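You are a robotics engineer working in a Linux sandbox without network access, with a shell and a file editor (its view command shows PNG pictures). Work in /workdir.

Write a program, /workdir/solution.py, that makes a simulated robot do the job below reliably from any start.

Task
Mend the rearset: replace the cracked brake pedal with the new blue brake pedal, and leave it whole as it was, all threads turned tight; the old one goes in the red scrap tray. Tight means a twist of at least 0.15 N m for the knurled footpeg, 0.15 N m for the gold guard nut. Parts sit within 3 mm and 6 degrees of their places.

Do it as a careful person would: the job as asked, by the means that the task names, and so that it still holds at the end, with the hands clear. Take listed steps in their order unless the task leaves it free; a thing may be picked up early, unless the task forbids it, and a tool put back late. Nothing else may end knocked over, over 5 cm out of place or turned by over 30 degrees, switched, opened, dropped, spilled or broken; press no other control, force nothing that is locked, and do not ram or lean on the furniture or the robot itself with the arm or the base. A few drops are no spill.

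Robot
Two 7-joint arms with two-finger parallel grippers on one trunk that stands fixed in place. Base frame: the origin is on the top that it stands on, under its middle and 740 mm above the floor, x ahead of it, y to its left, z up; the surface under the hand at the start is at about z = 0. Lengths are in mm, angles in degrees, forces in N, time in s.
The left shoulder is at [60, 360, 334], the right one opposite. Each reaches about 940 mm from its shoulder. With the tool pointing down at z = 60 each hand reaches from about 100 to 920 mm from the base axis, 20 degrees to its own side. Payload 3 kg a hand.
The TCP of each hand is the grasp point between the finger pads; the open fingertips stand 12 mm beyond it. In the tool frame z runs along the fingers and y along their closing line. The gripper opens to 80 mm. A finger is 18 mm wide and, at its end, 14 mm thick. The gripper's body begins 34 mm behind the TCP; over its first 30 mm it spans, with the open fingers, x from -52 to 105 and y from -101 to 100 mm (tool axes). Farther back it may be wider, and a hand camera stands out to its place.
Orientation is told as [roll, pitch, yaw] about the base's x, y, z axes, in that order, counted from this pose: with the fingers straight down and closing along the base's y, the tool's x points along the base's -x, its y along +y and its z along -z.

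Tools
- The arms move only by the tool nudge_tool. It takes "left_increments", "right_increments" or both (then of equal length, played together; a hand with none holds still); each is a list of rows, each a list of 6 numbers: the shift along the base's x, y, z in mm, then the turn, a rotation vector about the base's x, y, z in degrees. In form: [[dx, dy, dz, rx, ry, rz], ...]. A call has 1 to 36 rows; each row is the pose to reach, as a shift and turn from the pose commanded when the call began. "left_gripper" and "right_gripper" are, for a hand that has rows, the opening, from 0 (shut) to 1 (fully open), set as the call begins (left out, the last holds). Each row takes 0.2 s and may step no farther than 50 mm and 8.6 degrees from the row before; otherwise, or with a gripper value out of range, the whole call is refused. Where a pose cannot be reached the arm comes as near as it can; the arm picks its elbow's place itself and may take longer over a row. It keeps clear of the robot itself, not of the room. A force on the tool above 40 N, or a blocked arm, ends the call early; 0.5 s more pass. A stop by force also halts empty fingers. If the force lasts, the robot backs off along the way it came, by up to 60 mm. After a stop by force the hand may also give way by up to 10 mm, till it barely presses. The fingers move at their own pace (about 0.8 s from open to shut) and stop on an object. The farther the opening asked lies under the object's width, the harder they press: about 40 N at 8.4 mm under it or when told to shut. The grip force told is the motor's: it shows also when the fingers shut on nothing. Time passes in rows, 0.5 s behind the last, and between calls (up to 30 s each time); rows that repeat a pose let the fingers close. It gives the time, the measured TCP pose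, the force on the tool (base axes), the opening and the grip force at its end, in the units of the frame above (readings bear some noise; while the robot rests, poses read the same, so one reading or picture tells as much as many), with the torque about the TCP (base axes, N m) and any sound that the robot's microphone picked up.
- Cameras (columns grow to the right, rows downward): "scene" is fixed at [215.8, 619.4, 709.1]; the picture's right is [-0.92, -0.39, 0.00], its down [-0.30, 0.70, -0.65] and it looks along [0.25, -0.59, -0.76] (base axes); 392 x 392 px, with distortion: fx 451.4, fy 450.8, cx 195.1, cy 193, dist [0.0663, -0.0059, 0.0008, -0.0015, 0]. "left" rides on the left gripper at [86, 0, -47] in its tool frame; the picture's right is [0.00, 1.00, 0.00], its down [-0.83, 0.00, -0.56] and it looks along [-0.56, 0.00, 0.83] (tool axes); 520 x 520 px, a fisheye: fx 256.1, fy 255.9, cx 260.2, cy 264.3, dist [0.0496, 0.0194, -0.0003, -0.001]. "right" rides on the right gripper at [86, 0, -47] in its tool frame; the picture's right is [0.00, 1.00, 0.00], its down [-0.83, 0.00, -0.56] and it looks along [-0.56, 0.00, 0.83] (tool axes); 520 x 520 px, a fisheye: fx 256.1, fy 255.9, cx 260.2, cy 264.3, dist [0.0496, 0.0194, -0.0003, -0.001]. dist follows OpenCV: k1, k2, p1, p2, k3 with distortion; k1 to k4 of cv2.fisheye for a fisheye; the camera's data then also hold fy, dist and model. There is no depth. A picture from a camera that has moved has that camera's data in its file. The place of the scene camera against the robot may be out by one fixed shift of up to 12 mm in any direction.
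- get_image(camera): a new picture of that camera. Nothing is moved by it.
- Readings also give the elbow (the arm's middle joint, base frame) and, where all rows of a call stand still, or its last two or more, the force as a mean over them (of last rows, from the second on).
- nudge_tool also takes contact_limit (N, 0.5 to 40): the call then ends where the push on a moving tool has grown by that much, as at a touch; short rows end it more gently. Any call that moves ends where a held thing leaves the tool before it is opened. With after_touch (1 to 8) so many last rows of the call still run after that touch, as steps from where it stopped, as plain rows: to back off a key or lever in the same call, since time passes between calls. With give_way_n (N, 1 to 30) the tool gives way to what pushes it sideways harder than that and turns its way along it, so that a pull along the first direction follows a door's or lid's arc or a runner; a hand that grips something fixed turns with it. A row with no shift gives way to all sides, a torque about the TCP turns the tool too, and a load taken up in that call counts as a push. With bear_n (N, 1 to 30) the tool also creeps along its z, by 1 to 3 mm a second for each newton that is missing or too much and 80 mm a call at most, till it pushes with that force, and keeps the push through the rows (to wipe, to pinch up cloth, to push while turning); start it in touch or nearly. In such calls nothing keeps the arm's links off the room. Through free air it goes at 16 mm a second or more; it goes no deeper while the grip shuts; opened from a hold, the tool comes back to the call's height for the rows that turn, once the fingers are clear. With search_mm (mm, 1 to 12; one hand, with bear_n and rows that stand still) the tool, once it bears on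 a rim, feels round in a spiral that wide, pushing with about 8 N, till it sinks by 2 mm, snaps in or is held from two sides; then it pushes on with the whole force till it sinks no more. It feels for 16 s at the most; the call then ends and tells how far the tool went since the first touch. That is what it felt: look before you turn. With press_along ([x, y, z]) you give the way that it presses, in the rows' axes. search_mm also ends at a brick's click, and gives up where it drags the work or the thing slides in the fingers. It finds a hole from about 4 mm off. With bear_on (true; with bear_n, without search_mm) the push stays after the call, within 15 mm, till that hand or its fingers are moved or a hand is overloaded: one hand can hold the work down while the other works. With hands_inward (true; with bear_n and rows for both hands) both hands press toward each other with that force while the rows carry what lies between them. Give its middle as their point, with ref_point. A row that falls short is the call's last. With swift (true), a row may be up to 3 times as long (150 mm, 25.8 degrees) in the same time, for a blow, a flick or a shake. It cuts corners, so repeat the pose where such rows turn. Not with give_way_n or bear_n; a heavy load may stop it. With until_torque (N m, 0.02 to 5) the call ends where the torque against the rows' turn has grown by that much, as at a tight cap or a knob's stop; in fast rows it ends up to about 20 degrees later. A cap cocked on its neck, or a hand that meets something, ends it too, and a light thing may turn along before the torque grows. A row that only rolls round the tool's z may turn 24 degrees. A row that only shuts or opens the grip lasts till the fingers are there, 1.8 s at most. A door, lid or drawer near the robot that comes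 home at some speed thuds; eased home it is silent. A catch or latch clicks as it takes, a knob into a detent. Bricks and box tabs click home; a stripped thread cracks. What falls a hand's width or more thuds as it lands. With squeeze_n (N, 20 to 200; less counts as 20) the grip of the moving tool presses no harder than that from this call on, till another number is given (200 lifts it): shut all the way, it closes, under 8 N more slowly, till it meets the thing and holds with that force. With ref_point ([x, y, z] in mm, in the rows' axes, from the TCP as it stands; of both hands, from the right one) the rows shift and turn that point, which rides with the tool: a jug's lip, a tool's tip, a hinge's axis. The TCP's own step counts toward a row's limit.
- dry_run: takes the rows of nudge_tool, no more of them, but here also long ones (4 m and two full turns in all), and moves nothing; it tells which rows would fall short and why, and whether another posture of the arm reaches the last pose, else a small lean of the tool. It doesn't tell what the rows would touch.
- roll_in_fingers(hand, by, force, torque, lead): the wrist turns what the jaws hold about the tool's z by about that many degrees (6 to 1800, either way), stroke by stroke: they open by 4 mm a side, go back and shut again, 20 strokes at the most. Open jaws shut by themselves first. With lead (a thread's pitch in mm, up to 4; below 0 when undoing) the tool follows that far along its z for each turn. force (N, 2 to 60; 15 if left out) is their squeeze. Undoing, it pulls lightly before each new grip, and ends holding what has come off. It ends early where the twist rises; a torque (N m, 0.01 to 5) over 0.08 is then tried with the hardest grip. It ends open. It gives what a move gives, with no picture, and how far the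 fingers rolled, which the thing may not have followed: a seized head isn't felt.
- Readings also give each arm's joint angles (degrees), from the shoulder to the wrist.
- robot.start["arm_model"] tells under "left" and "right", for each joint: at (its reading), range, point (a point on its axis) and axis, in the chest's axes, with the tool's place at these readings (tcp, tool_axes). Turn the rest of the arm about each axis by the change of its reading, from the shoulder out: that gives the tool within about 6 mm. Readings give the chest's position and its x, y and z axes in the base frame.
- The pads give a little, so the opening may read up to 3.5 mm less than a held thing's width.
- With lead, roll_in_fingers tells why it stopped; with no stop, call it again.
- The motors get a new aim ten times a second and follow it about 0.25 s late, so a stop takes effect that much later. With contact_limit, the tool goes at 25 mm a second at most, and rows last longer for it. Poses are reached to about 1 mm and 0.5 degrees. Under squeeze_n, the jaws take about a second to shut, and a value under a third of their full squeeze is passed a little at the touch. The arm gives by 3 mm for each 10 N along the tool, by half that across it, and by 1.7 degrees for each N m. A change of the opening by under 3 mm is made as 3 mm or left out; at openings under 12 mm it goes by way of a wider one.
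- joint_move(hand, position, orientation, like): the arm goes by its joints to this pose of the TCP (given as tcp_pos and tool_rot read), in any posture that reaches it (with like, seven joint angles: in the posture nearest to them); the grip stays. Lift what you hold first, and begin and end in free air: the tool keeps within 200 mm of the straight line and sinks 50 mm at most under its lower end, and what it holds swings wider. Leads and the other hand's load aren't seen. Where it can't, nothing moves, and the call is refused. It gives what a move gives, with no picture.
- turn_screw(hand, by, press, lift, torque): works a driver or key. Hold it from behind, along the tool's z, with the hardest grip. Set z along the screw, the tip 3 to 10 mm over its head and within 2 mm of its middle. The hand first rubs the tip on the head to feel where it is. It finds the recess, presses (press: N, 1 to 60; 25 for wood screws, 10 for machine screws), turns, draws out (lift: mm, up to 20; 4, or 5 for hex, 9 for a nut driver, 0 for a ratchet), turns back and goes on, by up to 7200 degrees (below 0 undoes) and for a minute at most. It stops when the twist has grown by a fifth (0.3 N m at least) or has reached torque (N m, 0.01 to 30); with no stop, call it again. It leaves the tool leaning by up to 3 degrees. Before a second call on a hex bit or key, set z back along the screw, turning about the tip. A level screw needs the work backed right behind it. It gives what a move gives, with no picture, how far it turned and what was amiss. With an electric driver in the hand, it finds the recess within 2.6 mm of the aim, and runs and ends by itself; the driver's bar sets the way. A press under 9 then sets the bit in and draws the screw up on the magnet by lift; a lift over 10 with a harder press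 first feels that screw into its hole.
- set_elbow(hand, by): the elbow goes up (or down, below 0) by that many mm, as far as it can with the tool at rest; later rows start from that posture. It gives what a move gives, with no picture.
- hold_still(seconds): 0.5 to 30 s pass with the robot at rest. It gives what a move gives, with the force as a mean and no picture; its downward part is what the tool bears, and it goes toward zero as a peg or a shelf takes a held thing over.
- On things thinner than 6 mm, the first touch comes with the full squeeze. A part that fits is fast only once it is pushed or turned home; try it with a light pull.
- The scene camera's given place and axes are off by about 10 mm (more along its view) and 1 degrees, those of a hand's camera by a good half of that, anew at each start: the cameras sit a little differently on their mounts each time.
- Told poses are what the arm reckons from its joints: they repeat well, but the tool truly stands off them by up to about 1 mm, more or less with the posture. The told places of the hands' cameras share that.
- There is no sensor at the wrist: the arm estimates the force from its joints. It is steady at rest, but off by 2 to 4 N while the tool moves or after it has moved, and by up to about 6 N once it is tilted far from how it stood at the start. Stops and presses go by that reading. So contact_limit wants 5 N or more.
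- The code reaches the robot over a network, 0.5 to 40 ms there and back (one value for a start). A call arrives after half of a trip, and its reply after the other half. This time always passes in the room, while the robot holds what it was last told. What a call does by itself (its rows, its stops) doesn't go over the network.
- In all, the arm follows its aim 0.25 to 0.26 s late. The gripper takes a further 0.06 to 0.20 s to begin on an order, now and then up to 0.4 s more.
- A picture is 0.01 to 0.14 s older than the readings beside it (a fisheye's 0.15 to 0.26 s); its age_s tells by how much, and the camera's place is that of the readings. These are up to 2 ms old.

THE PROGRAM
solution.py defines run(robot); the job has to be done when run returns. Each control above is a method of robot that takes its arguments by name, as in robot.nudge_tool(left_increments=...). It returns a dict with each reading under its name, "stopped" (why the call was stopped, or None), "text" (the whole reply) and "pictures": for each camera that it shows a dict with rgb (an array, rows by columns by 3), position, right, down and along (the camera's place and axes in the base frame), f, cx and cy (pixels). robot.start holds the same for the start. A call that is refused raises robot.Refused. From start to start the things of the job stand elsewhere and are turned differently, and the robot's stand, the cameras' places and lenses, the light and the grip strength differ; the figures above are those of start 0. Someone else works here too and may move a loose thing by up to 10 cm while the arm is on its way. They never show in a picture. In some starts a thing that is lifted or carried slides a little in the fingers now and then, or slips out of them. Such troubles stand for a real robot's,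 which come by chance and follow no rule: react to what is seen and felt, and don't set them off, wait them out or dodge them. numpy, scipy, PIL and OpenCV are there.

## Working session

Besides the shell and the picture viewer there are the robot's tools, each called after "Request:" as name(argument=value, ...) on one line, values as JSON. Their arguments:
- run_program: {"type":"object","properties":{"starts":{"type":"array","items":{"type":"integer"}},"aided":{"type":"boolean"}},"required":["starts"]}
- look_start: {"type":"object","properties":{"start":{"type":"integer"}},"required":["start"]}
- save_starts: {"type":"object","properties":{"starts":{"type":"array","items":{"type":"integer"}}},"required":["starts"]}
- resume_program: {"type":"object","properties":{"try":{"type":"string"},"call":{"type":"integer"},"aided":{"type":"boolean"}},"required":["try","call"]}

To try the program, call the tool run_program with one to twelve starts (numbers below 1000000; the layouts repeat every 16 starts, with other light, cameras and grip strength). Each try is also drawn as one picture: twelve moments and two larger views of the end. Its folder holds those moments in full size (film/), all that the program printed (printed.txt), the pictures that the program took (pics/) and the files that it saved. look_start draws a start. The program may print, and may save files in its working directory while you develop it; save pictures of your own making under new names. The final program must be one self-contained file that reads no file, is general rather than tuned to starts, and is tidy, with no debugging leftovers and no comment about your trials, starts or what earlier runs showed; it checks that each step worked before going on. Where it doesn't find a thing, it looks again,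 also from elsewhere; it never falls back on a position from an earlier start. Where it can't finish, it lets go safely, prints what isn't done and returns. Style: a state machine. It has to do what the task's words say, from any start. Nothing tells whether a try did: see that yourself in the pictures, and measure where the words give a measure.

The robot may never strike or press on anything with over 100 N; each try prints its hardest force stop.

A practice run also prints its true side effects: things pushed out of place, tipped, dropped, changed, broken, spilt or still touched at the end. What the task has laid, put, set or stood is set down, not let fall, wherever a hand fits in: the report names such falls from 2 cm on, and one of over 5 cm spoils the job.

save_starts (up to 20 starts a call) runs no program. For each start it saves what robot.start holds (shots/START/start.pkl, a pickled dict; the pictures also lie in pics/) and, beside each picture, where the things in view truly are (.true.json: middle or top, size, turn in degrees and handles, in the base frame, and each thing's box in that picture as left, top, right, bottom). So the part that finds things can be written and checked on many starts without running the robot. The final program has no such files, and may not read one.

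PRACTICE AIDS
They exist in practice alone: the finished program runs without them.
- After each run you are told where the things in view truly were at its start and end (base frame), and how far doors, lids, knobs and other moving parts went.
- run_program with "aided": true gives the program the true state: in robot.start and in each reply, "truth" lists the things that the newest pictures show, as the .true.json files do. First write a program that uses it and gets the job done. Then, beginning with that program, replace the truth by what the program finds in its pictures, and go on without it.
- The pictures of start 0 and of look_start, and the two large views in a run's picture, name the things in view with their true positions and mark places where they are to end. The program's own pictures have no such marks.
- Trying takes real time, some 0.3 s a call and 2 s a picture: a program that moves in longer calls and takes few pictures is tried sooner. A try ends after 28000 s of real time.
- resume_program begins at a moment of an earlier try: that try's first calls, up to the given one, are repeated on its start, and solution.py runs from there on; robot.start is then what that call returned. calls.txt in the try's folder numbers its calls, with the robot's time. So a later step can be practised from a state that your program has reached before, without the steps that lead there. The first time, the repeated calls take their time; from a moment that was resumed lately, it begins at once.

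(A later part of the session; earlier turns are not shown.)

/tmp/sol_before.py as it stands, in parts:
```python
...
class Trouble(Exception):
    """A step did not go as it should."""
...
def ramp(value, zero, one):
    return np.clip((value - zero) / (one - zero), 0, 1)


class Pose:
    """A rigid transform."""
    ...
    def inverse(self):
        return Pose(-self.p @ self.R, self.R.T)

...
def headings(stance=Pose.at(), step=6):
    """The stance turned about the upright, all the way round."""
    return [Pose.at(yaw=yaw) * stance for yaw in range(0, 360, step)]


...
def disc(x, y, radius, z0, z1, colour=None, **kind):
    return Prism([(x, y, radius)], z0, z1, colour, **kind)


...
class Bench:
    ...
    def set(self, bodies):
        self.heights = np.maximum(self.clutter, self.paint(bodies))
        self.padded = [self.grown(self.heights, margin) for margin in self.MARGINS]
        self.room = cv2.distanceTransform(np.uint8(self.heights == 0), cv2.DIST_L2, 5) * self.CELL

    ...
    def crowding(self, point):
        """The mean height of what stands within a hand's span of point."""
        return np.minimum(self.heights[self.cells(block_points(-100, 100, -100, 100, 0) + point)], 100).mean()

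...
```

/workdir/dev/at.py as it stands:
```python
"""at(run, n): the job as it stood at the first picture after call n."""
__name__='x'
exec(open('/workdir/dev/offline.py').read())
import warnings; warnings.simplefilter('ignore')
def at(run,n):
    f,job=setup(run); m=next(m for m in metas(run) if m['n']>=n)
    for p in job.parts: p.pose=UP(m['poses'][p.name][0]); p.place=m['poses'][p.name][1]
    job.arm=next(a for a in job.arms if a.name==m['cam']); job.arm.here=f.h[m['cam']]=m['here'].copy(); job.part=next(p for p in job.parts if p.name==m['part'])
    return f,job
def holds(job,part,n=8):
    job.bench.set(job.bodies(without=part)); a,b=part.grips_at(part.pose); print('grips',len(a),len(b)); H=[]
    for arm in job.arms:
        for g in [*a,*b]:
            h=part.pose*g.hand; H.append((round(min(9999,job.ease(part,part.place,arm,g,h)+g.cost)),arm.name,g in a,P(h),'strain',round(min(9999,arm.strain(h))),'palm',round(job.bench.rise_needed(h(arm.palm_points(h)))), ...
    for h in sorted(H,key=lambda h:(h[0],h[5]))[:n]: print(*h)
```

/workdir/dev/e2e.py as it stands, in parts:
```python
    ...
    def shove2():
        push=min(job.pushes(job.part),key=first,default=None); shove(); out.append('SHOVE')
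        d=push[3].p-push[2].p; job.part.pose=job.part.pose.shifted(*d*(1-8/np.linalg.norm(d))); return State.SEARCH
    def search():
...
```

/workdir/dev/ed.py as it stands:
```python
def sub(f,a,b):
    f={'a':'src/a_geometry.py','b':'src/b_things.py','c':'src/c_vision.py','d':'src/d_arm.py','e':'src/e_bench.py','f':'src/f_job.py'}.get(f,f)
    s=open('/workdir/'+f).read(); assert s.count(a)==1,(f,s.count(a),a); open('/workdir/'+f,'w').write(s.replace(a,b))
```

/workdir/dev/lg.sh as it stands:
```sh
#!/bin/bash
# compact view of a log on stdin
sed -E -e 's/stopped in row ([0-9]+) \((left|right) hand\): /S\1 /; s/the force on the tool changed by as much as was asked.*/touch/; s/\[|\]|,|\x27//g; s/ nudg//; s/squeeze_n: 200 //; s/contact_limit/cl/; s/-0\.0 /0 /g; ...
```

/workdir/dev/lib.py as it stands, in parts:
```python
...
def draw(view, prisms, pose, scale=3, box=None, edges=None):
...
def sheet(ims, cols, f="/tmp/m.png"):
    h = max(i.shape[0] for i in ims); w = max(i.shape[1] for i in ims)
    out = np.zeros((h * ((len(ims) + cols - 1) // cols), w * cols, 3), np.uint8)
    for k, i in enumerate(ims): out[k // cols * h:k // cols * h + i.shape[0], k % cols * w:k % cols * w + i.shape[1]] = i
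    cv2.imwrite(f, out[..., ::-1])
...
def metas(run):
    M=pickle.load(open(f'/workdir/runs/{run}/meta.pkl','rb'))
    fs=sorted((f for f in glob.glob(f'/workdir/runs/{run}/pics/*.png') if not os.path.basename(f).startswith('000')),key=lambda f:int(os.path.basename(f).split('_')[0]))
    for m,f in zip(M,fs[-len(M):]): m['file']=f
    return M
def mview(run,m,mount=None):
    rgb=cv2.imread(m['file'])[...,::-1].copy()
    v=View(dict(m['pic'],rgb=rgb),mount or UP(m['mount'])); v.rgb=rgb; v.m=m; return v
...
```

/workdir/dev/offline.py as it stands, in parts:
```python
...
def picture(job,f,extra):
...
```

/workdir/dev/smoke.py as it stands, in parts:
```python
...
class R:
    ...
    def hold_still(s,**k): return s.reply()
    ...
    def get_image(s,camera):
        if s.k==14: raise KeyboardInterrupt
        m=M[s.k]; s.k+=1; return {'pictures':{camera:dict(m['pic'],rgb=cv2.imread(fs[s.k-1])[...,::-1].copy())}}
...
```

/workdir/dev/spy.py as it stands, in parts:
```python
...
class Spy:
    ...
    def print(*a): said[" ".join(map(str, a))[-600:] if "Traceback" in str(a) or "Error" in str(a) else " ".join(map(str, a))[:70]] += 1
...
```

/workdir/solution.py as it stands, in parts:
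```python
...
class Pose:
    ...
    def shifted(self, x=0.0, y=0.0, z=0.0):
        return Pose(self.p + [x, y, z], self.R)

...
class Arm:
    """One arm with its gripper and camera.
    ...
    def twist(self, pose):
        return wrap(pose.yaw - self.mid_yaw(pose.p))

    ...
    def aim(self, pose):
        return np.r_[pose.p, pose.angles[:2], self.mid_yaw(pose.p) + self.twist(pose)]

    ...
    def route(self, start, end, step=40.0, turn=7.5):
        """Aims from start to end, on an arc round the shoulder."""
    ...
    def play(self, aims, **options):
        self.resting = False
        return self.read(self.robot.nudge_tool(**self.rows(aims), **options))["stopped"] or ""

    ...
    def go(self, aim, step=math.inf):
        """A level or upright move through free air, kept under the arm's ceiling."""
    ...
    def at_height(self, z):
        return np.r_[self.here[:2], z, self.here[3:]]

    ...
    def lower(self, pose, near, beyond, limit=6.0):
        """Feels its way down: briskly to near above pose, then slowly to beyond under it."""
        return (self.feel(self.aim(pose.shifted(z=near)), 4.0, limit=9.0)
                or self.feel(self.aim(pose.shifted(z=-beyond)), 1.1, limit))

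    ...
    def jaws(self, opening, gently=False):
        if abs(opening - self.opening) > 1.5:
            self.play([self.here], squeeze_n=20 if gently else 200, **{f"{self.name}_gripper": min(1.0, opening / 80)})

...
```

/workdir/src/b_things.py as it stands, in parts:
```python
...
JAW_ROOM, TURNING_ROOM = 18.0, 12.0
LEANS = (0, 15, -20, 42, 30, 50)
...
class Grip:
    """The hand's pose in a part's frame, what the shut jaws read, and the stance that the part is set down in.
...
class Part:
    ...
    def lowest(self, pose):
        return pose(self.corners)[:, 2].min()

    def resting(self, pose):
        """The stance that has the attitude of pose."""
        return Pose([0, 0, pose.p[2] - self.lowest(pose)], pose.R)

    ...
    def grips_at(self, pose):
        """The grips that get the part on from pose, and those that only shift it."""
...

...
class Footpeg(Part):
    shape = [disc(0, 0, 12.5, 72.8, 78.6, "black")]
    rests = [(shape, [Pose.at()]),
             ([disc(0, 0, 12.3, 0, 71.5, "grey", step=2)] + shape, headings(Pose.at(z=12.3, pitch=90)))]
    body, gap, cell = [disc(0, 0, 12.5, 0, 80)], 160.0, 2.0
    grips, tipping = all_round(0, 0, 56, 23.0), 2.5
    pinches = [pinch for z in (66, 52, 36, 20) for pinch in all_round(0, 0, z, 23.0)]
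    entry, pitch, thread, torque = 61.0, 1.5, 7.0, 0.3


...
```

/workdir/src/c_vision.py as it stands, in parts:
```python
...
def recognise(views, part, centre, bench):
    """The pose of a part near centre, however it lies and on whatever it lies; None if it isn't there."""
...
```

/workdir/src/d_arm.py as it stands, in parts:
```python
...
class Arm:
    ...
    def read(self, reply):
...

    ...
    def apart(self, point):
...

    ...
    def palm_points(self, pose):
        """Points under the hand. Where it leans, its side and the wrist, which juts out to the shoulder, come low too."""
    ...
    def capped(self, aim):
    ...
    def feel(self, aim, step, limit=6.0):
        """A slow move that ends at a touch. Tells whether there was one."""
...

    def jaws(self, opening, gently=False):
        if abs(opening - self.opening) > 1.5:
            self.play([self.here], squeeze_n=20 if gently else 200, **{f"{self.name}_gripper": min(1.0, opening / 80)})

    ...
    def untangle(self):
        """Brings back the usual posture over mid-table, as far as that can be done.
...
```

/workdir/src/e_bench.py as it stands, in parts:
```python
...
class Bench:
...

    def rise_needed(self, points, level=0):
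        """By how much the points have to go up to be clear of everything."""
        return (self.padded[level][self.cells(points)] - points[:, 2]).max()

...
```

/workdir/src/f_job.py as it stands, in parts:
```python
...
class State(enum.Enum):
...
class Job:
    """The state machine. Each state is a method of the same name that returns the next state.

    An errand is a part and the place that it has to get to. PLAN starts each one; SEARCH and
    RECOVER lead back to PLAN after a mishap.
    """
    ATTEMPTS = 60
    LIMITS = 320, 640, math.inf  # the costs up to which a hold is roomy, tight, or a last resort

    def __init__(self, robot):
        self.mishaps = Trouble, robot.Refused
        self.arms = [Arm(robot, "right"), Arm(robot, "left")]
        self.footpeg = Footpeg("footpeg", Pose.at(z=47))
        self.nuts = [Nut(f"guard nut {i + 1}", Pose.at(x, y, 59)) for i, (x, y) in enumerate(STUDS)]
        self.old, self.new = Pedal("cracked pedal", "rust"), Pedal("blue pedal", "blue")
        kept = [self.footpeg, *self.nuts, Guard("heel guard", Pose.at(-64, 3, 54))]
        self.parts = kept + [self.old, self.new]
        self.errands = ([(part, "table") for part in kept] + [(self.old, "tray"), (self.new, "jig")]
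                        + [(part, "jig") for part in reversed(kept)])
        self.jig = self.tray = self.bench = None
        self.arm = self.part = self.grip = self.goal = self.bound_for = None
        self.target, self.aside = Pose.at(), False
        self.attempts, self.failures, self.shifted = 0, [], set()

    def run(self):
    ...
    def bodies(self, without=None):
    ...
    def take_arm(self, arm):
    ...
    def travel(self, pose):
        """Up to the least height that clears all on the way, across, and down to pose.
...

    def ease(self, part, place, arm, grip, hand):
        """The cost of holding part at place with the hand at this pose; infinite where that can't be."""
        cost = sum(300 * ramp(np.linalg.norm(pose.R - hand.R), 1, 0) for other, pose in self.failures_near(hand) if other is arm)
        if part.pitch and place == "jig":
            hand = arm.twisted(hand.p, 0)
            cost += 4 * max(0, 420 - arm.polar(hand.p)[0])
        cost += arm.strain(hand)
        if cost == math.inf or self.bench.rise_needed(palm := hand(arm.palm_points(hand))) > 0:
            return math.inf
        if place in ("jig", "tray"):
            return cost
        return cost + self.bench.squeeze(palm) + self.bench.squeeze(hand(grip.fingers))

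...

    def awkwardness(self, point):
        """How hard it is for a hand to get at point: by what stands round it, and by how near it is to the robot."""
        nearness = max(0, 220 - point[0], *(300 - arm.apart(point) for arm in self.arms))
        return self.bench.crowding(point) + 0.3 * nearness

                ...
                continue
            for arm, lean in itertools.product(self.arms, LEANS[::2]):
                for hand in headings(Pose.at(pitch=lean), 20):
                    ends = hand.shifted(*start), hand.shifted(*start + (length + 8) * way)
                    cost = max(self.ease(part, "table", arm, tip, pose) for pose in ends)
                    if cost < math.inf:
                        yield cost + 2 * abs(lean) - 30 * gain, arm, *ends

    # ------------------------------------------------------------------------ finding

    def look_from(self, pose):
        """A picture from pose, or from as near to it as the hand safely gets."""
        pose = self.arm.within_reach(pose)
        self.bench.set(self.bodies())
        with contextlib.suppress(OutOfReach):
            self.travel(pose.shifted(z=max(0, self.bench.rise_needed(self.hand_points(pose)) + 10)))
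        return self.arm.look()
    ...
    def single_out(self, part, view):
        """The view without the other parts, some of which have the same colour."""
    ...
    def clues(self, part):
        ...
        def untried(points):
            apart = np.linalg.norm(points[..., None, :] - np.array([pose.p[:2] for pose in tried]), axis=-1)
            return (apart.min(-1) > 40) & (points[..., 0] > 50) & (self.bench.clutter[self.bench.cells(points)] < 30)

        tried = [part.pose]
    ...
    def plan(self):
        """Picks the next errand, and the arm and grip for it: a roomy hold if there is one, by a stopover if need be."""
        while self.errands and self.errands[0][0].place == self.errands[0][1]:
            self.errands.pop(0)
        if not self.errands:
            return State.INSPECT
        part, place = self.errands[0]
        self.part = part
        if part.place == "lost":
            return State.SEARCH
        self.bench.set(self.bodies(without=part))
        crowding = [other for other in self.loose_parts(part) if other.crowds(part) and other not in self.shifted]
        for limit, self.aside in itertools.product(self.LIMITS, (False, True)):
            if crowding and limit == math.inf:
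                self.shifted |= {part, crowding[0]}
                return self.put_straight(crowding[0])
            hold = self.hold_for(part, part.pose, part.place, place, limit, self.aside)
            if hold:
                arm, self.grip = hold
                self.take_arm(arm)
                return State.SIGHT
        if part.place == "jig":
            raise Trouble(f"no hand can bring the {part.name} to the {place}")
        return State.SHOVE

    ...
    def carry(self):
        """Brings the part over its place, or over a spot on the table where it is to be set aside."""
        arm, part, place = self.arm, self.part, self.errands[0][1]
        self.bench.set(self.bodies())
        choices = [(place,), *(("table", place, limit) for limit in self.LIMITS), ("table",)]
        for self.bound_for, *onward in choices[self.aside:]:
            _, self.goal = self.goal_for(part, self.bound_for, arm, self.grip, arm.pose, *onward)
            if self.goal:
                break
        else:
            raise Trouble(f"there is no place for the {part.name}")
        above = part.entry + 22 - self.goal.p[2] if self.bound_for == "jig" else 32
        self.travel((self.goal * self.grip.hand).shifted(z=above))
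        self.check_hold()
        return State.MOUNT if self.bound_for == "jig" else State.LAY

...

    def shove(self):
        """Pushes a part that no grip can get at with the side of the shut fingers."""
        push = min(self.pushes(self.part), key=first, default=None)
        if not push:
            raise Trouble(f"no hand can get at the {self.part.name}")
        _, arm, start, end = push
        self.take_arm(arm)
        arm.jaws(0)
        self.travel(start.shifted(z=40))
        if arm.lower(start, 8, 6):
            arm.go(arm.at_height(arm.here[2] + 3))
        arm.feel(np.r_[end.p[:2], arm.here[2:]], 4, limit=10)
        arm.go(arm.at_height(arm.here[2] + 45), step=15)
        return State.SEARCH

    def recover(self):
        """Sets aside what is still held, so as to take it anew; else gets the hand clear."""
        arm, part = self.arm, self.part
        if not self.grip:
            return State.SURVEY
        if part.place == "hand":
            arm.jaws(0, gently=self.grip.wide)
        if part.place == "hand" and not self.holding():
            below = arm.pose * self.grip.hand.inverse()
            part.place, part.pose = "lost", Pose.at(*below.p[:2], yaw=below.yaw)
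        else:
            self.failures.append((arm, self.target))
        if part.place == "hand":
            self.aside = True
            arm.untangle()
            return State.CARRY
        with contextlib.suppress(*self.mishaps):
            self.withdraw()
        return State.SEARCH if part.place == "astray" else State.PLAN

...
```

View /tmp/m.png

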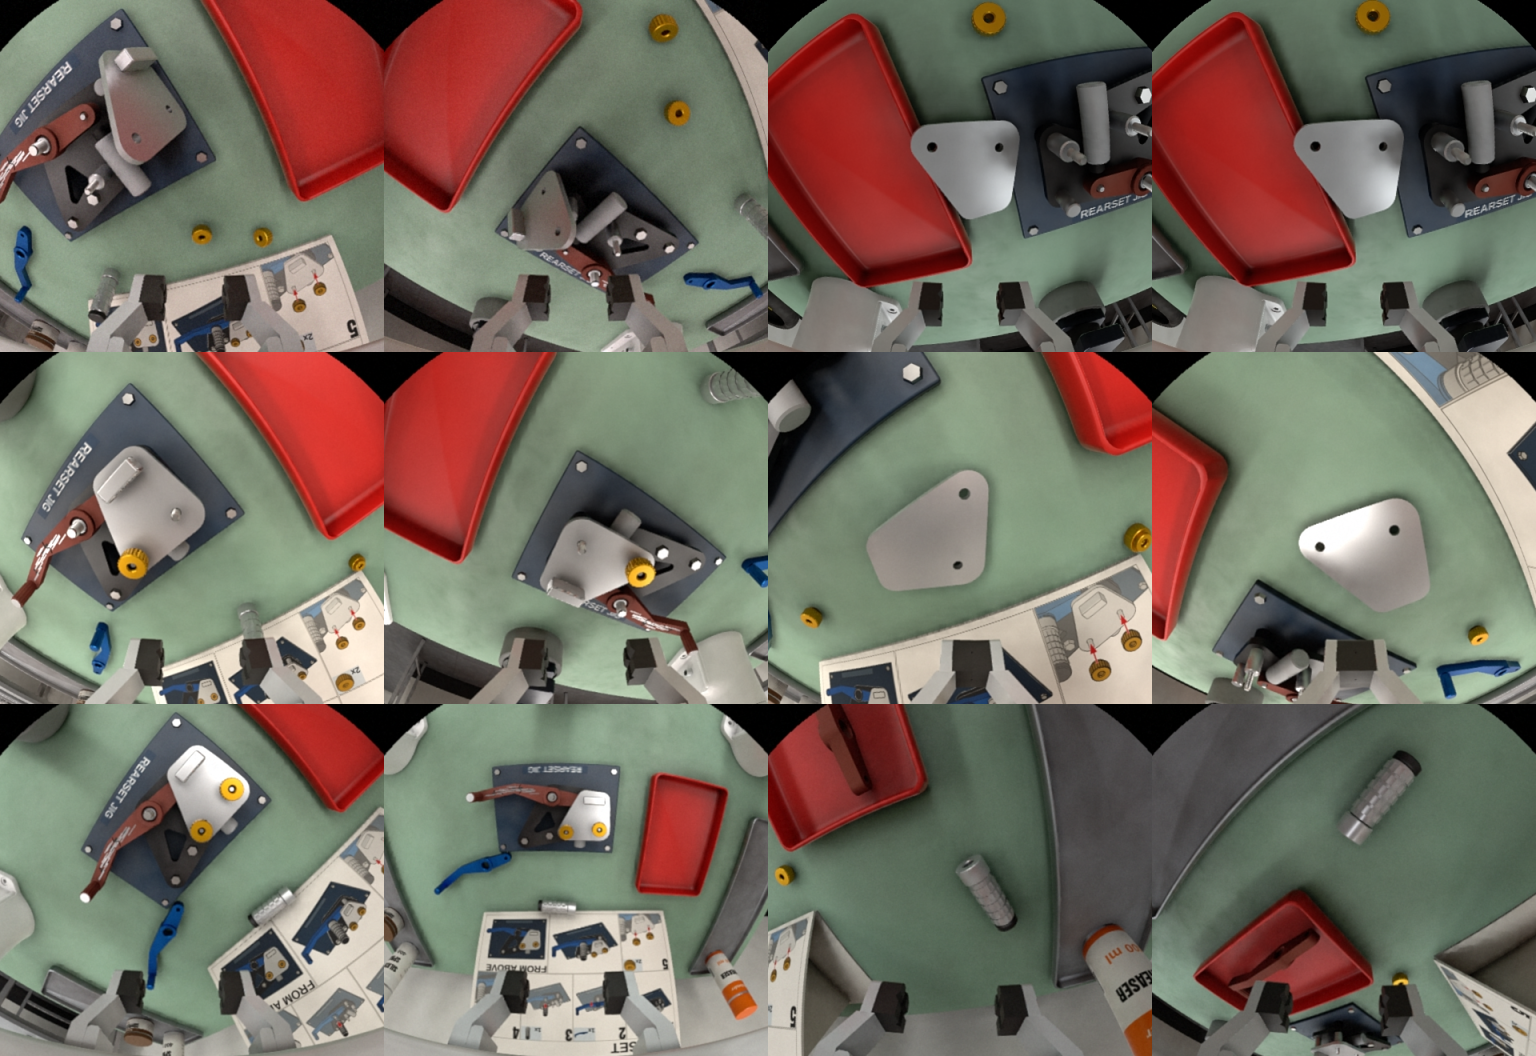

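```bash
cd /workdir && cat > /tmp/t.py <<'EOF'
exec(open('/workdir/dev/at.py').read())
ims=[]
for run,n,pose in (('056_start141',420,(464,86,14,-180,0,-142)),('056_start141',1232,(354,-69,20,-166,0,142)),('056_start134',305,(226,113,23,-178,-19,81)),('056_start139',136,(451,7,12,96,90,0)),('056_start132',650,(439,259,12,-28,90,0))):
    f,job=at(run,n); p=job.part; p.pose=Pose.at(*pose); p.place='astray'; print(run,p.name); holds(job,p,3); p.place='lost'
    ims.append(picture(job,f,[(p.body,p.pose,(255,0,0))]))
sheet(ims,3)
EOF
python3 /tmp/t.py; grep -n "^SHOVE" -A12 runs/056_start134/log.txt | head -14 | dev/lg.sh 170; cat dev/x_flip.py | head -30
```

```text
056_start141 guard nut 1
grips 48 96
9999 right True ([464.    86.    15.61] [   0.   50. -172.]) strain 0 palm 39 fing 25 c 219 st 109
9999 right True ([464.    86.    15.61] [   0.   50. -172.]) strain 0 palm 39 fing 25 c 394 st 109
9999 right True ([464.    86.    15.61] [  0.  50. 173.]) strain 0 palm 25 fing 21 c 219 st 109
056_start141 heel guard
grips 2 18
9999 right True ([371.06 -37.75  15.51] [ -0.   -20.    80.27]) strain 0 palm 41 fing 8 c 151 st 76
9999 right True ([371.06 -37.75  16.18] [ -0.   -20.    80.27]) strain 0 palm 40 fing 8 c 326 st 76
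9999 right False ([371.06 -37.75  13.15] [ 0.    0.   80.27]) strain 0 palm 23 fing 7 c 0 st 166
056_start134 heel guard
grips 0 16
9999 right False ([263.18 113.74  21.79] [   0.      0.   -158.47]) strain 0 palm 16 fing 62 c 0 st 161
9999 right False ([263.18 113.74  28.79] [   0.      0.   -158.47]) strain 0 palm 9 fing 55 c 175 st 161
9999 right False ([263.18 113.74  21.79] [  -0.     15.   -158.47]) strain 0 palm 22 fing 64 c 120 st 161
056_start139 footpeg
grips 6 68
9999 right False ([444.1  -58.64  13.  ] [ 0.  0. 84.]) strain 0 palm 133 fing 77 c 0 st 90
9999 right False ([444.1  -58.64  19.  ] [ 0.  0. 84.]) strain 0 palm 127 fing 71 c 175 st 90
9999 right False ([444.1  -58.64  15.35] [  0. -20.  84.]) strain 0 palm 134 fing 78 c 160 st 90
056_start132 footpeg
grips 6 68
9999 right False ([484.91 283.41  15.35] [ -0. -20.  28.]) strain 0 palm 241 fing 0 c 160 st 90
9999 right False ([484.91 283.41  19.  ] [ -0. -20.  28.]) strain 0 palm 237 fing -3 c 335 st 90
9999 right False ([470.79 275.9   15.35] [ -0. -20.  28.]) strain 0 palm 235 fing 0 c 160 st 90
369:SHOVE heel guard t=557
370- 278 560 R 1x0 0 0 0 0 0 {gripper: 0} -> 307.2 101.3 156.8 0.2 0.1 52.1 F -0.8 -1.1 0.7 op 0 j 19 16 42 132 -17 37 22 
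371- 279 566 R 23x-91.1 39.7 0 0.2 -0.1 163.3 -> 216.2 140.8 156.6 0.1 0.1 -144.5 F 1.1 -1.2 -0.1 op 0 j 3 34 70 129 -46 48 -112 
372- 280 567 R 7x-26.2 8 0.2 0 0.1 44.5 -> 189.4 148.8 156.9 0 -0.3 -99.6 F 1.3 -1.1 -0.1 op 0 j 3 42 74 128 -53 53 -149 
373- 281 569 R 4x0.6 0 -93.3 0.3 -0.1 -0.4 -> 190 148.7 63.3 0 -0.3 -100.1 F -0.8 -1.7 1.2 op 0 j 14 48 59 126 -64 46 -143 
374- 282 571 R 8x0 0.1 -31.7 0.3 -0.1 0.1 {cl: 9} -> 190.6 149.3 42.8 0.2 0.2 -100.1 F -0.5 -0.7 -0.4 op 0 j 15 50 57 125 -67 44 -141 S8 touch
375- 283 572 R 2x0 0 3 0 0 0 -> 190.7 149.1 44.8 0.2 0.2 -100.1 F -0.6 -1.3 -0.3 op 0 j 15 50 57 126 -67 45 -141 
376- 284 574 R 10x35 -13.3 0 0 0 0 {cl: 10} -> 225 135.7 45.5 0.2 0.2 -100.1 F 0 -2.1 0.6 op 0 j 11 49 57 126 -67 44 -145 
377- 285 576 R 4x0 0 45 0 0 0 -> 225.2 135.5 90.6 0.2 0.2 -100.1 F -0.6 -1.7 0.4 op 0 j 6 45 63 128 -61 46 -149 
378- T heel 253 124 18 81 tilt 161 -6 41 inhand 6.7 29.1 -72.7 -178.9
379-SEARCH heel guard t=576
380- 286 577 R 2x0 0 25.4 0 0 0 -> 225.4 135.9 115.3 0.2 0.2 -100 F -0.8 -0.9 0.2 op 0 j 4 43 67 129 -57 48 -150 
381- 287 580 R 14x-10 -1.5 0.7 0.1 0.3 -90.7 -> 215.3 134.2 116.6 -0.1 -0.1 169.1 F 0.3 -1.6 0.9 op 0 j 14 30 56 131 -42 39 -68 
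--

def run(robot):
    np.set_printoptions(suppress=True)
    arm = Arm(robot, "right")
    def tell(tag):
        r = robot.hold_still(seconds=0.5)
        print(tag, r["right_tcp_pos"], r["right_tool_rot"], r["right_force"], r["right_opening"], r["right_gripper_force"], np.round(r["right_joint angles"]))
    def truth(cam="right"):
        r = robot.get_image(camera=cam)
        for t in r.get("truth", []):
            if "centre" in t and "heel" in t["name"]: print("   ", t["centre"], t["yaw"], t["tilt"], t["foot_top_z"]); break
    t = arm.feel(arm.at_height(10), 1.0); tell(f"low {t}")
    arm.play([arm.here], squeeze_n=20, right_gripper=0); tell("shut"); truth()
    arm.feel(arm.at_height(30), 4, limit=15); tell("up")
    arm.go(arm.at_height(170)); tell("high"); truth()
    end = Pose.at(545, -325, 42, pitch=72, yaw=105)
    arm.go(arm.aim(end.shifted(z=128))); tell("turned"); truth()
    arm.go(arm.aim(end.shifted(z=32)))
    t = arm.lower(end, 6, 10); tell(f"down {t}"); truth()
    arm.jaws(80); tell("open"); truth()
    arm.go(arm.at_height(arm.here[2] + 45), step=15); tell("clear"); truth()
```

View /tmp/m.png

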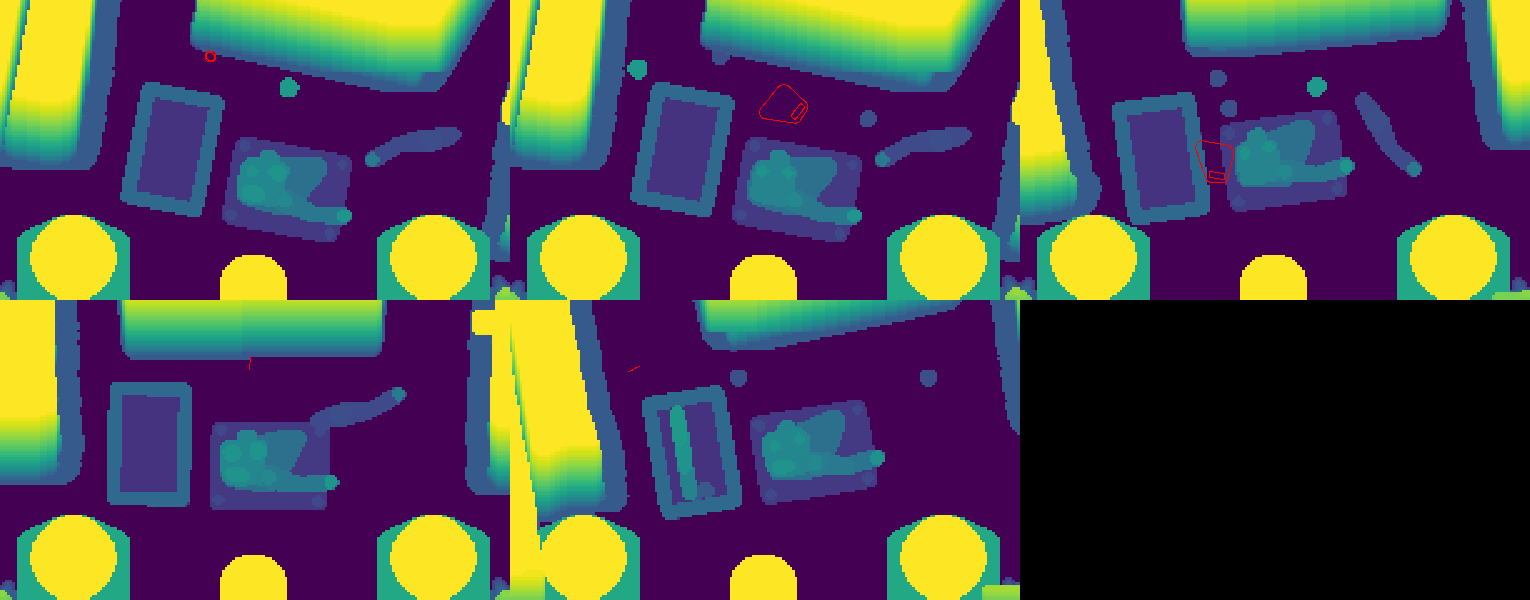

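```bash
cd /workdir && cat > dev/x_drag.py <<'EOF'

def run(robot):
    np.set_printoptions(suppress=True)
    if "truth" not in robot.start and "time_s" not in robot.start: return
    arm = min((Arm(robot, n) for n in ("left", "right")), key=lambda a: a.here[2]); n = arm.name
    key, yaw, way, length, top = ("heel", 90, 8, 70, 8) if n == "right" else ("footpeg", 180, 180, 50, 13)
    def truth(tag):
        r = robot.hold_still(seconds=0.5); t = next((t for t in robot.get_image(camera=n).get("truth", []) if "centre" in t and key in t["name"]), None)
        print(tag, r[n + "_tcp_pos"], r[n + "_force"], t and (t["centre"], t["yaw"], t["tilt"], t["foot_top_z"])); return t
    arm.jaws(0)
    for k in range(2):
        t = truth("at"); c = t["centre"]
        hand = Pose.at(c[0], c[1], c[2] + top + 12, yaw=yaw)
        if abs(arm.twist(hand)) > 140: hand = Pose.at(*hand.p, yaw=yaw + 180)
        arm.go(arm.at_height(170)); arm.go(arm.aim(hand.shifted(z=170 - hand.p[2]))); arm.go(arm.aim(hand.shifted(z=40)))
        print(arm.lower(hand, 8, 12)); truth("down")
        end = arm.here + np.r_[Pose.at(yaw=way)([length, 0, 0]), 0, 0, 0]
        print(arm.play(arm.route(arm.here, end, 4), bear_n=6)[:200]); truth("dragged")
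        arm.go(arm.at_height(arm.here[2] + 45), step=15)
    truth("end")
EOF
cat src/[a-z]_*.py dev/x_drag.py > solution.py; tail -3 runs/056_start139/calls.txt
```

```text
144 242.0 s nudge_tool
145 243.0 s hold_still
146 243.0 s get_image
```

Request:
resume_program(try="056_start134", call=277, aided=true)

```text
start 134: the program ran to its end; ended at 593 s after 29 calls; force stops 0; side effects: none; picture: runs/057_start134/film.png
truly, at the start (base frame, mm): blue brake pedal middle [306.0, -228.0, 23.0], turned -139.0 degrees; heel guard middle [255.0, 32.0, 64.0], turned -82.0 degrees; knurled footpeg middle [235.0, -22.0, 87.0], turned -82.0 degrees; gold guard nut middle [270.0, 57.0, 66.0], turned -82.0 degrees; gold guard nut middle [283.0, 9.0, 66.0], turned -82.0 degrees; cracked brake pedal middle [236.0, -61.0, 53.0], turned -82.0 degrees; red scrap tray top [260.0, 224.0, 4.0], turned -82.0 degrees; rearset leaflet middle [580.0, -72.0, 133.0], turned -84.0 degrees; awning degreaser can middle [557.0, 509.0, 107.0], turned -82.0 degrees; awning silicone spray can middle [695.0, -441.0, 107.0], turned -82.0 degrees; red scrap tray middle [260.0, 224.0, 15.0], turned -82.0 degrees; awning copper paste tin middle [576.0, -463.0, 34.0], turned -82.0 degrees; steel drip pan middle [384.0, 484.0, 10.0], turned -82.0 degrees; steel drip pan middle [521.0, -466.0, 10.0], turned -82.0 degrees
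truly, at the end (base frame, mm): blue brake pedal middle [306.0, -228.0, 23.0], turned -139.0 degrees; heel guard middle [330.0, 143.0, 5.0], turned 70.0 degrees; knurled footpeg middle [403.0, -85.0, 40.0], turned 20.0 degrees; gold guard nut middle [360.0, 89.0, 8.0], turned -22.0 degrees; gold guard nut middle [421.0, 110.0, 8.0], turned 158.0 degrees; cracked brake pedal middle [236.0, -61.0, 53.0], turned -81.0 degrees; red scrap tray top [267.0, 232.0, 4.0], turned -80.0 degrees; red scrap tray middle [267.0, 232.0, 15.0], turned -80.0 degrees; rearset leaflet middle [580.0, -72.0, 133.0], turned -84.0 degrees; steel drip pan middle [384.0, 484.0, 10.0], turned -82.0 degrees; awning degreaser can middle [557.0, 509.0, 107.0], turned -82.0 degrees
at [307.1, 101.4, 156.8] [-0.8, -1.1, 0.7] ([245.0, 129.0, 19.0], 80.0, 160, [-7.0, 46.0])
True
down [245.2, 129.0, 45.5] [0.1, -1.6, 1.3] ([245.0, 130.0, 19.0], 80.0, 160, [-7.0, 45.0])

dragged [314.4, 138.8, 43.7] [-0.6, -2.2, 5.9] ([287.0, 138.0, 19.0], 77.0, 161, [-7.0, 45.0])
at [314.4, 138.1, 87.6] [0.3, -1.2, 1.7] ([287.0, 137.0, 19.0], 77.0, 161, [-7.0, 45.0])
True
down [286.6, 137.6, 45.0] [0.6, -1.2, 0.9] ([287.0, 138.0, 19.0], 76.0, 161, [-7.0, 45.0])

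dragged [356.2, 147.8, 40.6] [-2.0, -1.6, 0.3] ([330.0, 143.0, 5.0], 70.0, 166, [-14.0, 23.0])
end [356.3, 147.5, 85.3] [-0.5, -2.4, 0.3] ([330.0, 143.0, 5.0], 70.0, 166, [-14.0, 23.0])
```

Request:
resume_program(try="056_start139", call=136, aided=true)

```text
start 139: the program ran to its end; ended at 271 s after 30 calls; force stops 0; side effects: none; picture: runs/058_start139/film.png
truly, at the start (base frame, mm): blue brake pedal middle [358.0, -211.0, 23.0], turned -67.0 degrees; heel guard middle [252.0, 19.0, 64.0], turned -91.0 degrees; knurled footpeg middle [223.0, -31.0, 87.0], turned -91.0 degrees; gold guard nut middle [271.0, 42.0, 66.0], turned -91.0 degrees; gold guard nut middle [276.0, -9.0, 66.0], turned -91.0 degrees; cracked brake pedal middle [218.0, -70.0, 53.0], turned -91.0 degrees; red scrap tray top [289.0, 207.0, 4.0], turned -91.0 degrees; awning silicone spray can middle [607.0, -520.0, 107.0], turned -91.0 degrees; awning degreaser can middle [629.0, 440.0, 107.0], turned -91.0 degrees; awning copper paste tin middle [487.0, -522.0, 34.0], turned -91.0 degrees; steel drip pan middle [432.0, -516.0, 10.0], turned -91.0 degrees; rearset leaflet middle [558.0, 3.0, 133.0], turned -89.0 degrees; steel drip pan middle [454.0, 444.0, 10.0], turned -91.0 degrees
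truly, at the end (base frame, mm): blue brake pedal middle [358.0, -211.0, 23.0], turned -67.0 degrees; heel guard middle [252.0, 19.0, 64.0], turned -91.0 degrees; knurled footpeg middle [427.0, -35.0, 12.0], turned -5.0 degrees; gold guard nut middle [271.0, 42.0, 66.0], turned -91.0 degrees; gold guard nut middle [276.0, -9.0, 66.0], turned -91.0 degrees; cracked brake pedal middle [218.0, -70.0, 53.0], turned -91.0 degrees; red scrap tray top [289.0, 207.0, 4.0], turned -91.0 degrees; rearset leaflet middle [593.0, 2.0, 133.0], turned -87.0 degrees; red scrap tray middle [289.0, 207.0, 15.0], turned -91.0 degrees; awning silicone spray can middle [607.0, -520.0, 107.0], turned -91.0 degrees; awning copper paste tin middle [487.0, -522.0, 34.0], turned -91.0 degrees; steel drip pan middle [432.0, -516.0, 10.0], turned -91.0 degrees
at [300.5, 0.2, 330.0] [2.1, 1.4, 0.8] ([447.0, -33.0, 12.0], 175.0, 90, [-5.0, 30.0])
True
down [446.7, -33.5, 39.6] [1.9, 0.0, 2.0] ([447.0, -33.0, 12.0], 175.0, 90, [-5.0, 30.0])

dragged [396.7, -32.5, 26.8] [-0.1, 1.2, 0.9] ([447.0, -33.0, 12.0], 175.0, 90, [-5.0, 30.0])
at [396.5, -33.1, 71.3] [-0.5, 1.6, 1.3] ([447.0, -33.0, 12.0], 175.0, 90, [-5.0, 30.0])
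True
down [447.5, -33.2, 36.4] [1.8, 1.8, 0.7] ([447.0, -33.0, 12.0], 175.0, 90, [-5.0, 30.0])

dragged [397.6, -33.2, 31.4] [0.6, 2.7, 1.2] ([427.0, -35.0, 12.0], -5.0, 90, [-5.0, 30.0])
end [396.8, -33.0, 76.3] [2.2, 1.1, 1.4] ([427.0, -35.0, 12.0], -5.0, 90, [-5.0, 30.0])
```

```bash
cd /workdir && cp -r src /tmp/src_056 && python3 - <<'EOF'
exec(open('dev/ed.py').read())
s=open('src/f_job.py').read()
a=s.index('    def awkwardness(self, point):'); b=s.index('    # ------------------------------------------------------------------------ finding')
s=s[:a]+'''    def awkwardness(self, part, pose):
        """How hard part is to get at: by what stands round it, by its nearness to the robot and by its easiest grip."""
        point = pose(part.middle)
        nearness = max(0, 220 - point[0], *(300 - arm.apart(point) for arm in self.arms))
        grips = sorted(itertools.chain(*part.grips_at(pose)), key=lambda grip: grip.cost)[:24]
        easiest = min([700] + [self.ease(part, "astray", arm, grip, pose * grip.hand) for arm in self.arms for grip in grips])
        return 15 * self.bench.crowding(point) + 5 * nearness + easiest

    def shoves(self, part):
        """The ways to push part from behind or to drag it from above: cost, arm, first pose, shift, and whether it drags."""
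        corners, tip = part.pose(part.corners), Grip(Pose.at(), -JAW_ROOM)
        core = corners.mean(0)
        for heading in headings(step=20):
            way = heading([1, 0, 0])
            swept = corners + np.arange(10, 130, 10)[:, None, None] * way
            blocked = np.cumsum((self.bench.heights[self.bench.cells(swept)] > swept[..., 2] + 4).mean(1))
            outcome, length = min((self.awkwardness(part, part.pose.shifted(*length * way)) + length
                                   + 500 * blocked[length // 10 - 1], length) for length in (20, 40, 60, 90, 120))
            outcome += sum(200 * ramp(way @ other, 0.7, 1) for place, other in self.shoved if np.linalg.norm(place - core) < 15)
            ahead, across, _ = heading.inverse()(corners - core).T
            behind = core + way * (ahead[np.abs(across) < 15].min(initial=0) - 20)
            starts = ([*behind[:2], part.lowest(part.pose) + 18], False), (core + [0, 0, 22], True)
            for (start, drags), arm, lean in itertools.product(starts, self.arms, LEANS[::2]):
                for hand in headings(Pose.at(pitch=lean), 20):
                    ends = [hand.shifted(*start + step * way) for step in (0, length + 8)]
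                    cost = max(self.ease(part, "astray", arm, tip, pose) for pose in ends)
                    if cost < math.inf:
                        yield outcome + cost + 2 * abs(lean) + 100 * drags, arm, ends[0], (length + 8) * way, drags

'''+s[b:]
a=s.index('    def shove(self):'); b=s.index('    def recover(self):')
s=s[:a]+'''    def shove(self):
        """Shifts a part that no grip can get at with the shut fingers."""
        part = self.part
        best = min(self.shoves(part), key=first, default=None)
        if not best:
            self.shoved.append((part.pose.p, np.zeros(3)))
            raise Trouble(f"no hand can get at the {part.name}")
        _, arm, start, shift, drags = best
        self.shoved.append((part.pose(part.corners).mean(0), shift / np.linalg.norm(shift)))
        self.take_arm(arm)
        arm.jaws(0)
        self.travel(start.shifted(z=40))
        touched = arm.lower(start, 8, 12 if drags else 4)
        if drags:
            arm.drag(shift)
        else:
            arm.go(arm.at_height(arm.here[2] + 3 * touched))
            arm.feel(arm.here + np.r_[shift, 0, 0, 0], 4, limit=10)
        arm.go(arm.at_height(arm.here[2] + 45), step=15)
        part.pose = part.pose.shifted(*0.6 * shift)
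        return State.SEARCH

'''+s[b:]
open('src/f_job.py','w').write(s)
sub('d','''    def jaws(self, opening, gently=False):
''','''    def drag(self, shift):
        """Bears lightly on what is under the fingertips and takes it along."""
        self.play([*[self.here] * 7, *self.route(self.here, self.here + np.r_[shift, 0, 0, 0], 5)], bear_n=6)

    def jaws(self, opening, gently=False):
''')
sub('b','''    body, gap, cell = [disc(0, 0, 12.5, 0, 80)], 160.0, 2.0''','''    body, gap, cell = [disc(0, 0, 12.5, z, z + 20, step=3) for z in range(0, 80, 20)], 160.0, 2.0''')
sub('f','''    LIMITS = 320, 640, math.inf  # the costs up to which a hold is roomy, tight, or a last resort
''','')
sub('f','''        self.attempts, self.failures, self.shifted = 0, [], set()
''','''        self.attempts, self.failures, self.shoved, self.shifted = 0, [], [], set()
''')
sub('f','''    def ease(self, part, place, arm, grip, hand):
''','''    def limits(self):
        """The costs up to which a hold is roomy, tight, or a last resort; each shove that hasn't helped adds to the last."""
        return 320, 640, 1000 + 300 * len(self.shoved)

    def ease(self, part, place, arm, grip, hand):
''')
sub('f','''        if cost == math.inf or self.bench.rise_needed(palm := hand(arm.palm_points(hand))) > 0:
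            return math.inf
''','''        slack = 15 if place == "astray" else 0
        if cost == math.inf or self.bench.rise_needed(palm := hand(arm.palm_points(hand))) > slack:
            return math.inf
''')
sub('f','''            self.errands.pop(0)
        if not self.errands:
''','''            self.errands.pop(0)
            self.shoved.clear()
        if not self.errands:
''')
sub('f','''        for limit, self.aside in itertools.product(self.LIMITS, (False, True)):
            if crowding and limit == math.inf:
''','''        limits = (*self.limits(), math.inf) if part.place == "jig" else self.limits()
        for limit, self.aside in itertools.product(limits, (False, True)):
            if crowding and limit == limits[-1]:
''')
sub('f','''for limit in self.LIMITS), ("table",)]''','''for limit in (*self.limits(), math.inf)), ("table",)]''')
sub('f','''            self.aside = True
            arm.untangle()
            return State.CARRY
''','''            self.aside = True
            arm.feel(arm.capped(arm.at_height(arm.here[2] + 25)), 4, limit=15)
            arm.untangle()
            return State.CARRY
''')
sub('f','''            return (apart.min(-1) > 40) & (points[..., 0] > 50) & (self.bench.clutter[self.bench.cells(points)] < 30)
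''','''            return (apart.min(-1) > 40) & self.bench.may_hold_part(points)
''')
sub('e','''    def rise_needed(self, points, level=0):
''','''    def may_hold_part(self, points):
        """Whether a part may have come to rest at each point: not on the robot or on what stands about."""
        cells = self.cells(points)
        return (points[..., 0] > 0) & (self.clutter[cells] < 40) & (self.padded[1][cells] < 100)

    def rise_needed(self, points, level=0):
''')
EOF
grep -n "padded\[1\]\|heights" src/c_vision.py; sed -i 's/push=min(job.pushes(job.part),key=first,default=None)/push=min(job.shoves(job.part),key=first,default=None)/; s/d=push\[3\].p-push\[2\].p;/d=push[3];/' dev/mc.py dev/e2e.py
cat > /tmp/t.py <<'EOF'
exec(open('/workdir/dev/at.py').read())
run='056_start128'; f,job=at(run,362); p=job.part; p.place='lost'; job.bench.set(job.bodies())
M=[m for m in metas(run) if m['n']>=362][:2]; print([t for t in M[0]['truth'] if 'heel' in t['name']][0])
views=[job.single_out(p,mview(run,m)) for m in M]
ims=[np.uint8(255*np.dstack([v.classes['grey']]*3))[:400,100:450] for v in views]
for tilt in (40,60):
    t=time.time(); p.rests=[(p.shape,[s for k in range(0,360,60) for s in headings(p.resting(Pose.at(roll=tilt)*Pose.at(yaw=k)),15)])]
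    q=recognise(views,p,np.array([280,40,0.]),job.bench); print(P(q),time.time()-t)
    if q: ims+=[draw(v,p.shape,q,1)[::-1,::-1][:400,100:450] for v in views]
sheet(ims,4)
EOF
python3 /tmp/t.py
```

```text
185:    highest = min(66, bench.heights[bench.cells(block_points(-60, 60, -60, 60, 0) + centre)].max())
192:            under = bench.heights[bench.cells(pose(part.corners))]
{'name': 'heel guard', 'centre': [275.0, 36.0, 48.0], 'size': [82.0, 79.0, 19.0], 'yaw': -109.0, 'tilt': 68, 'foot_top_z': [3.0, 92.0]}
None 1.522709846496582
None 1.544663429260254
```

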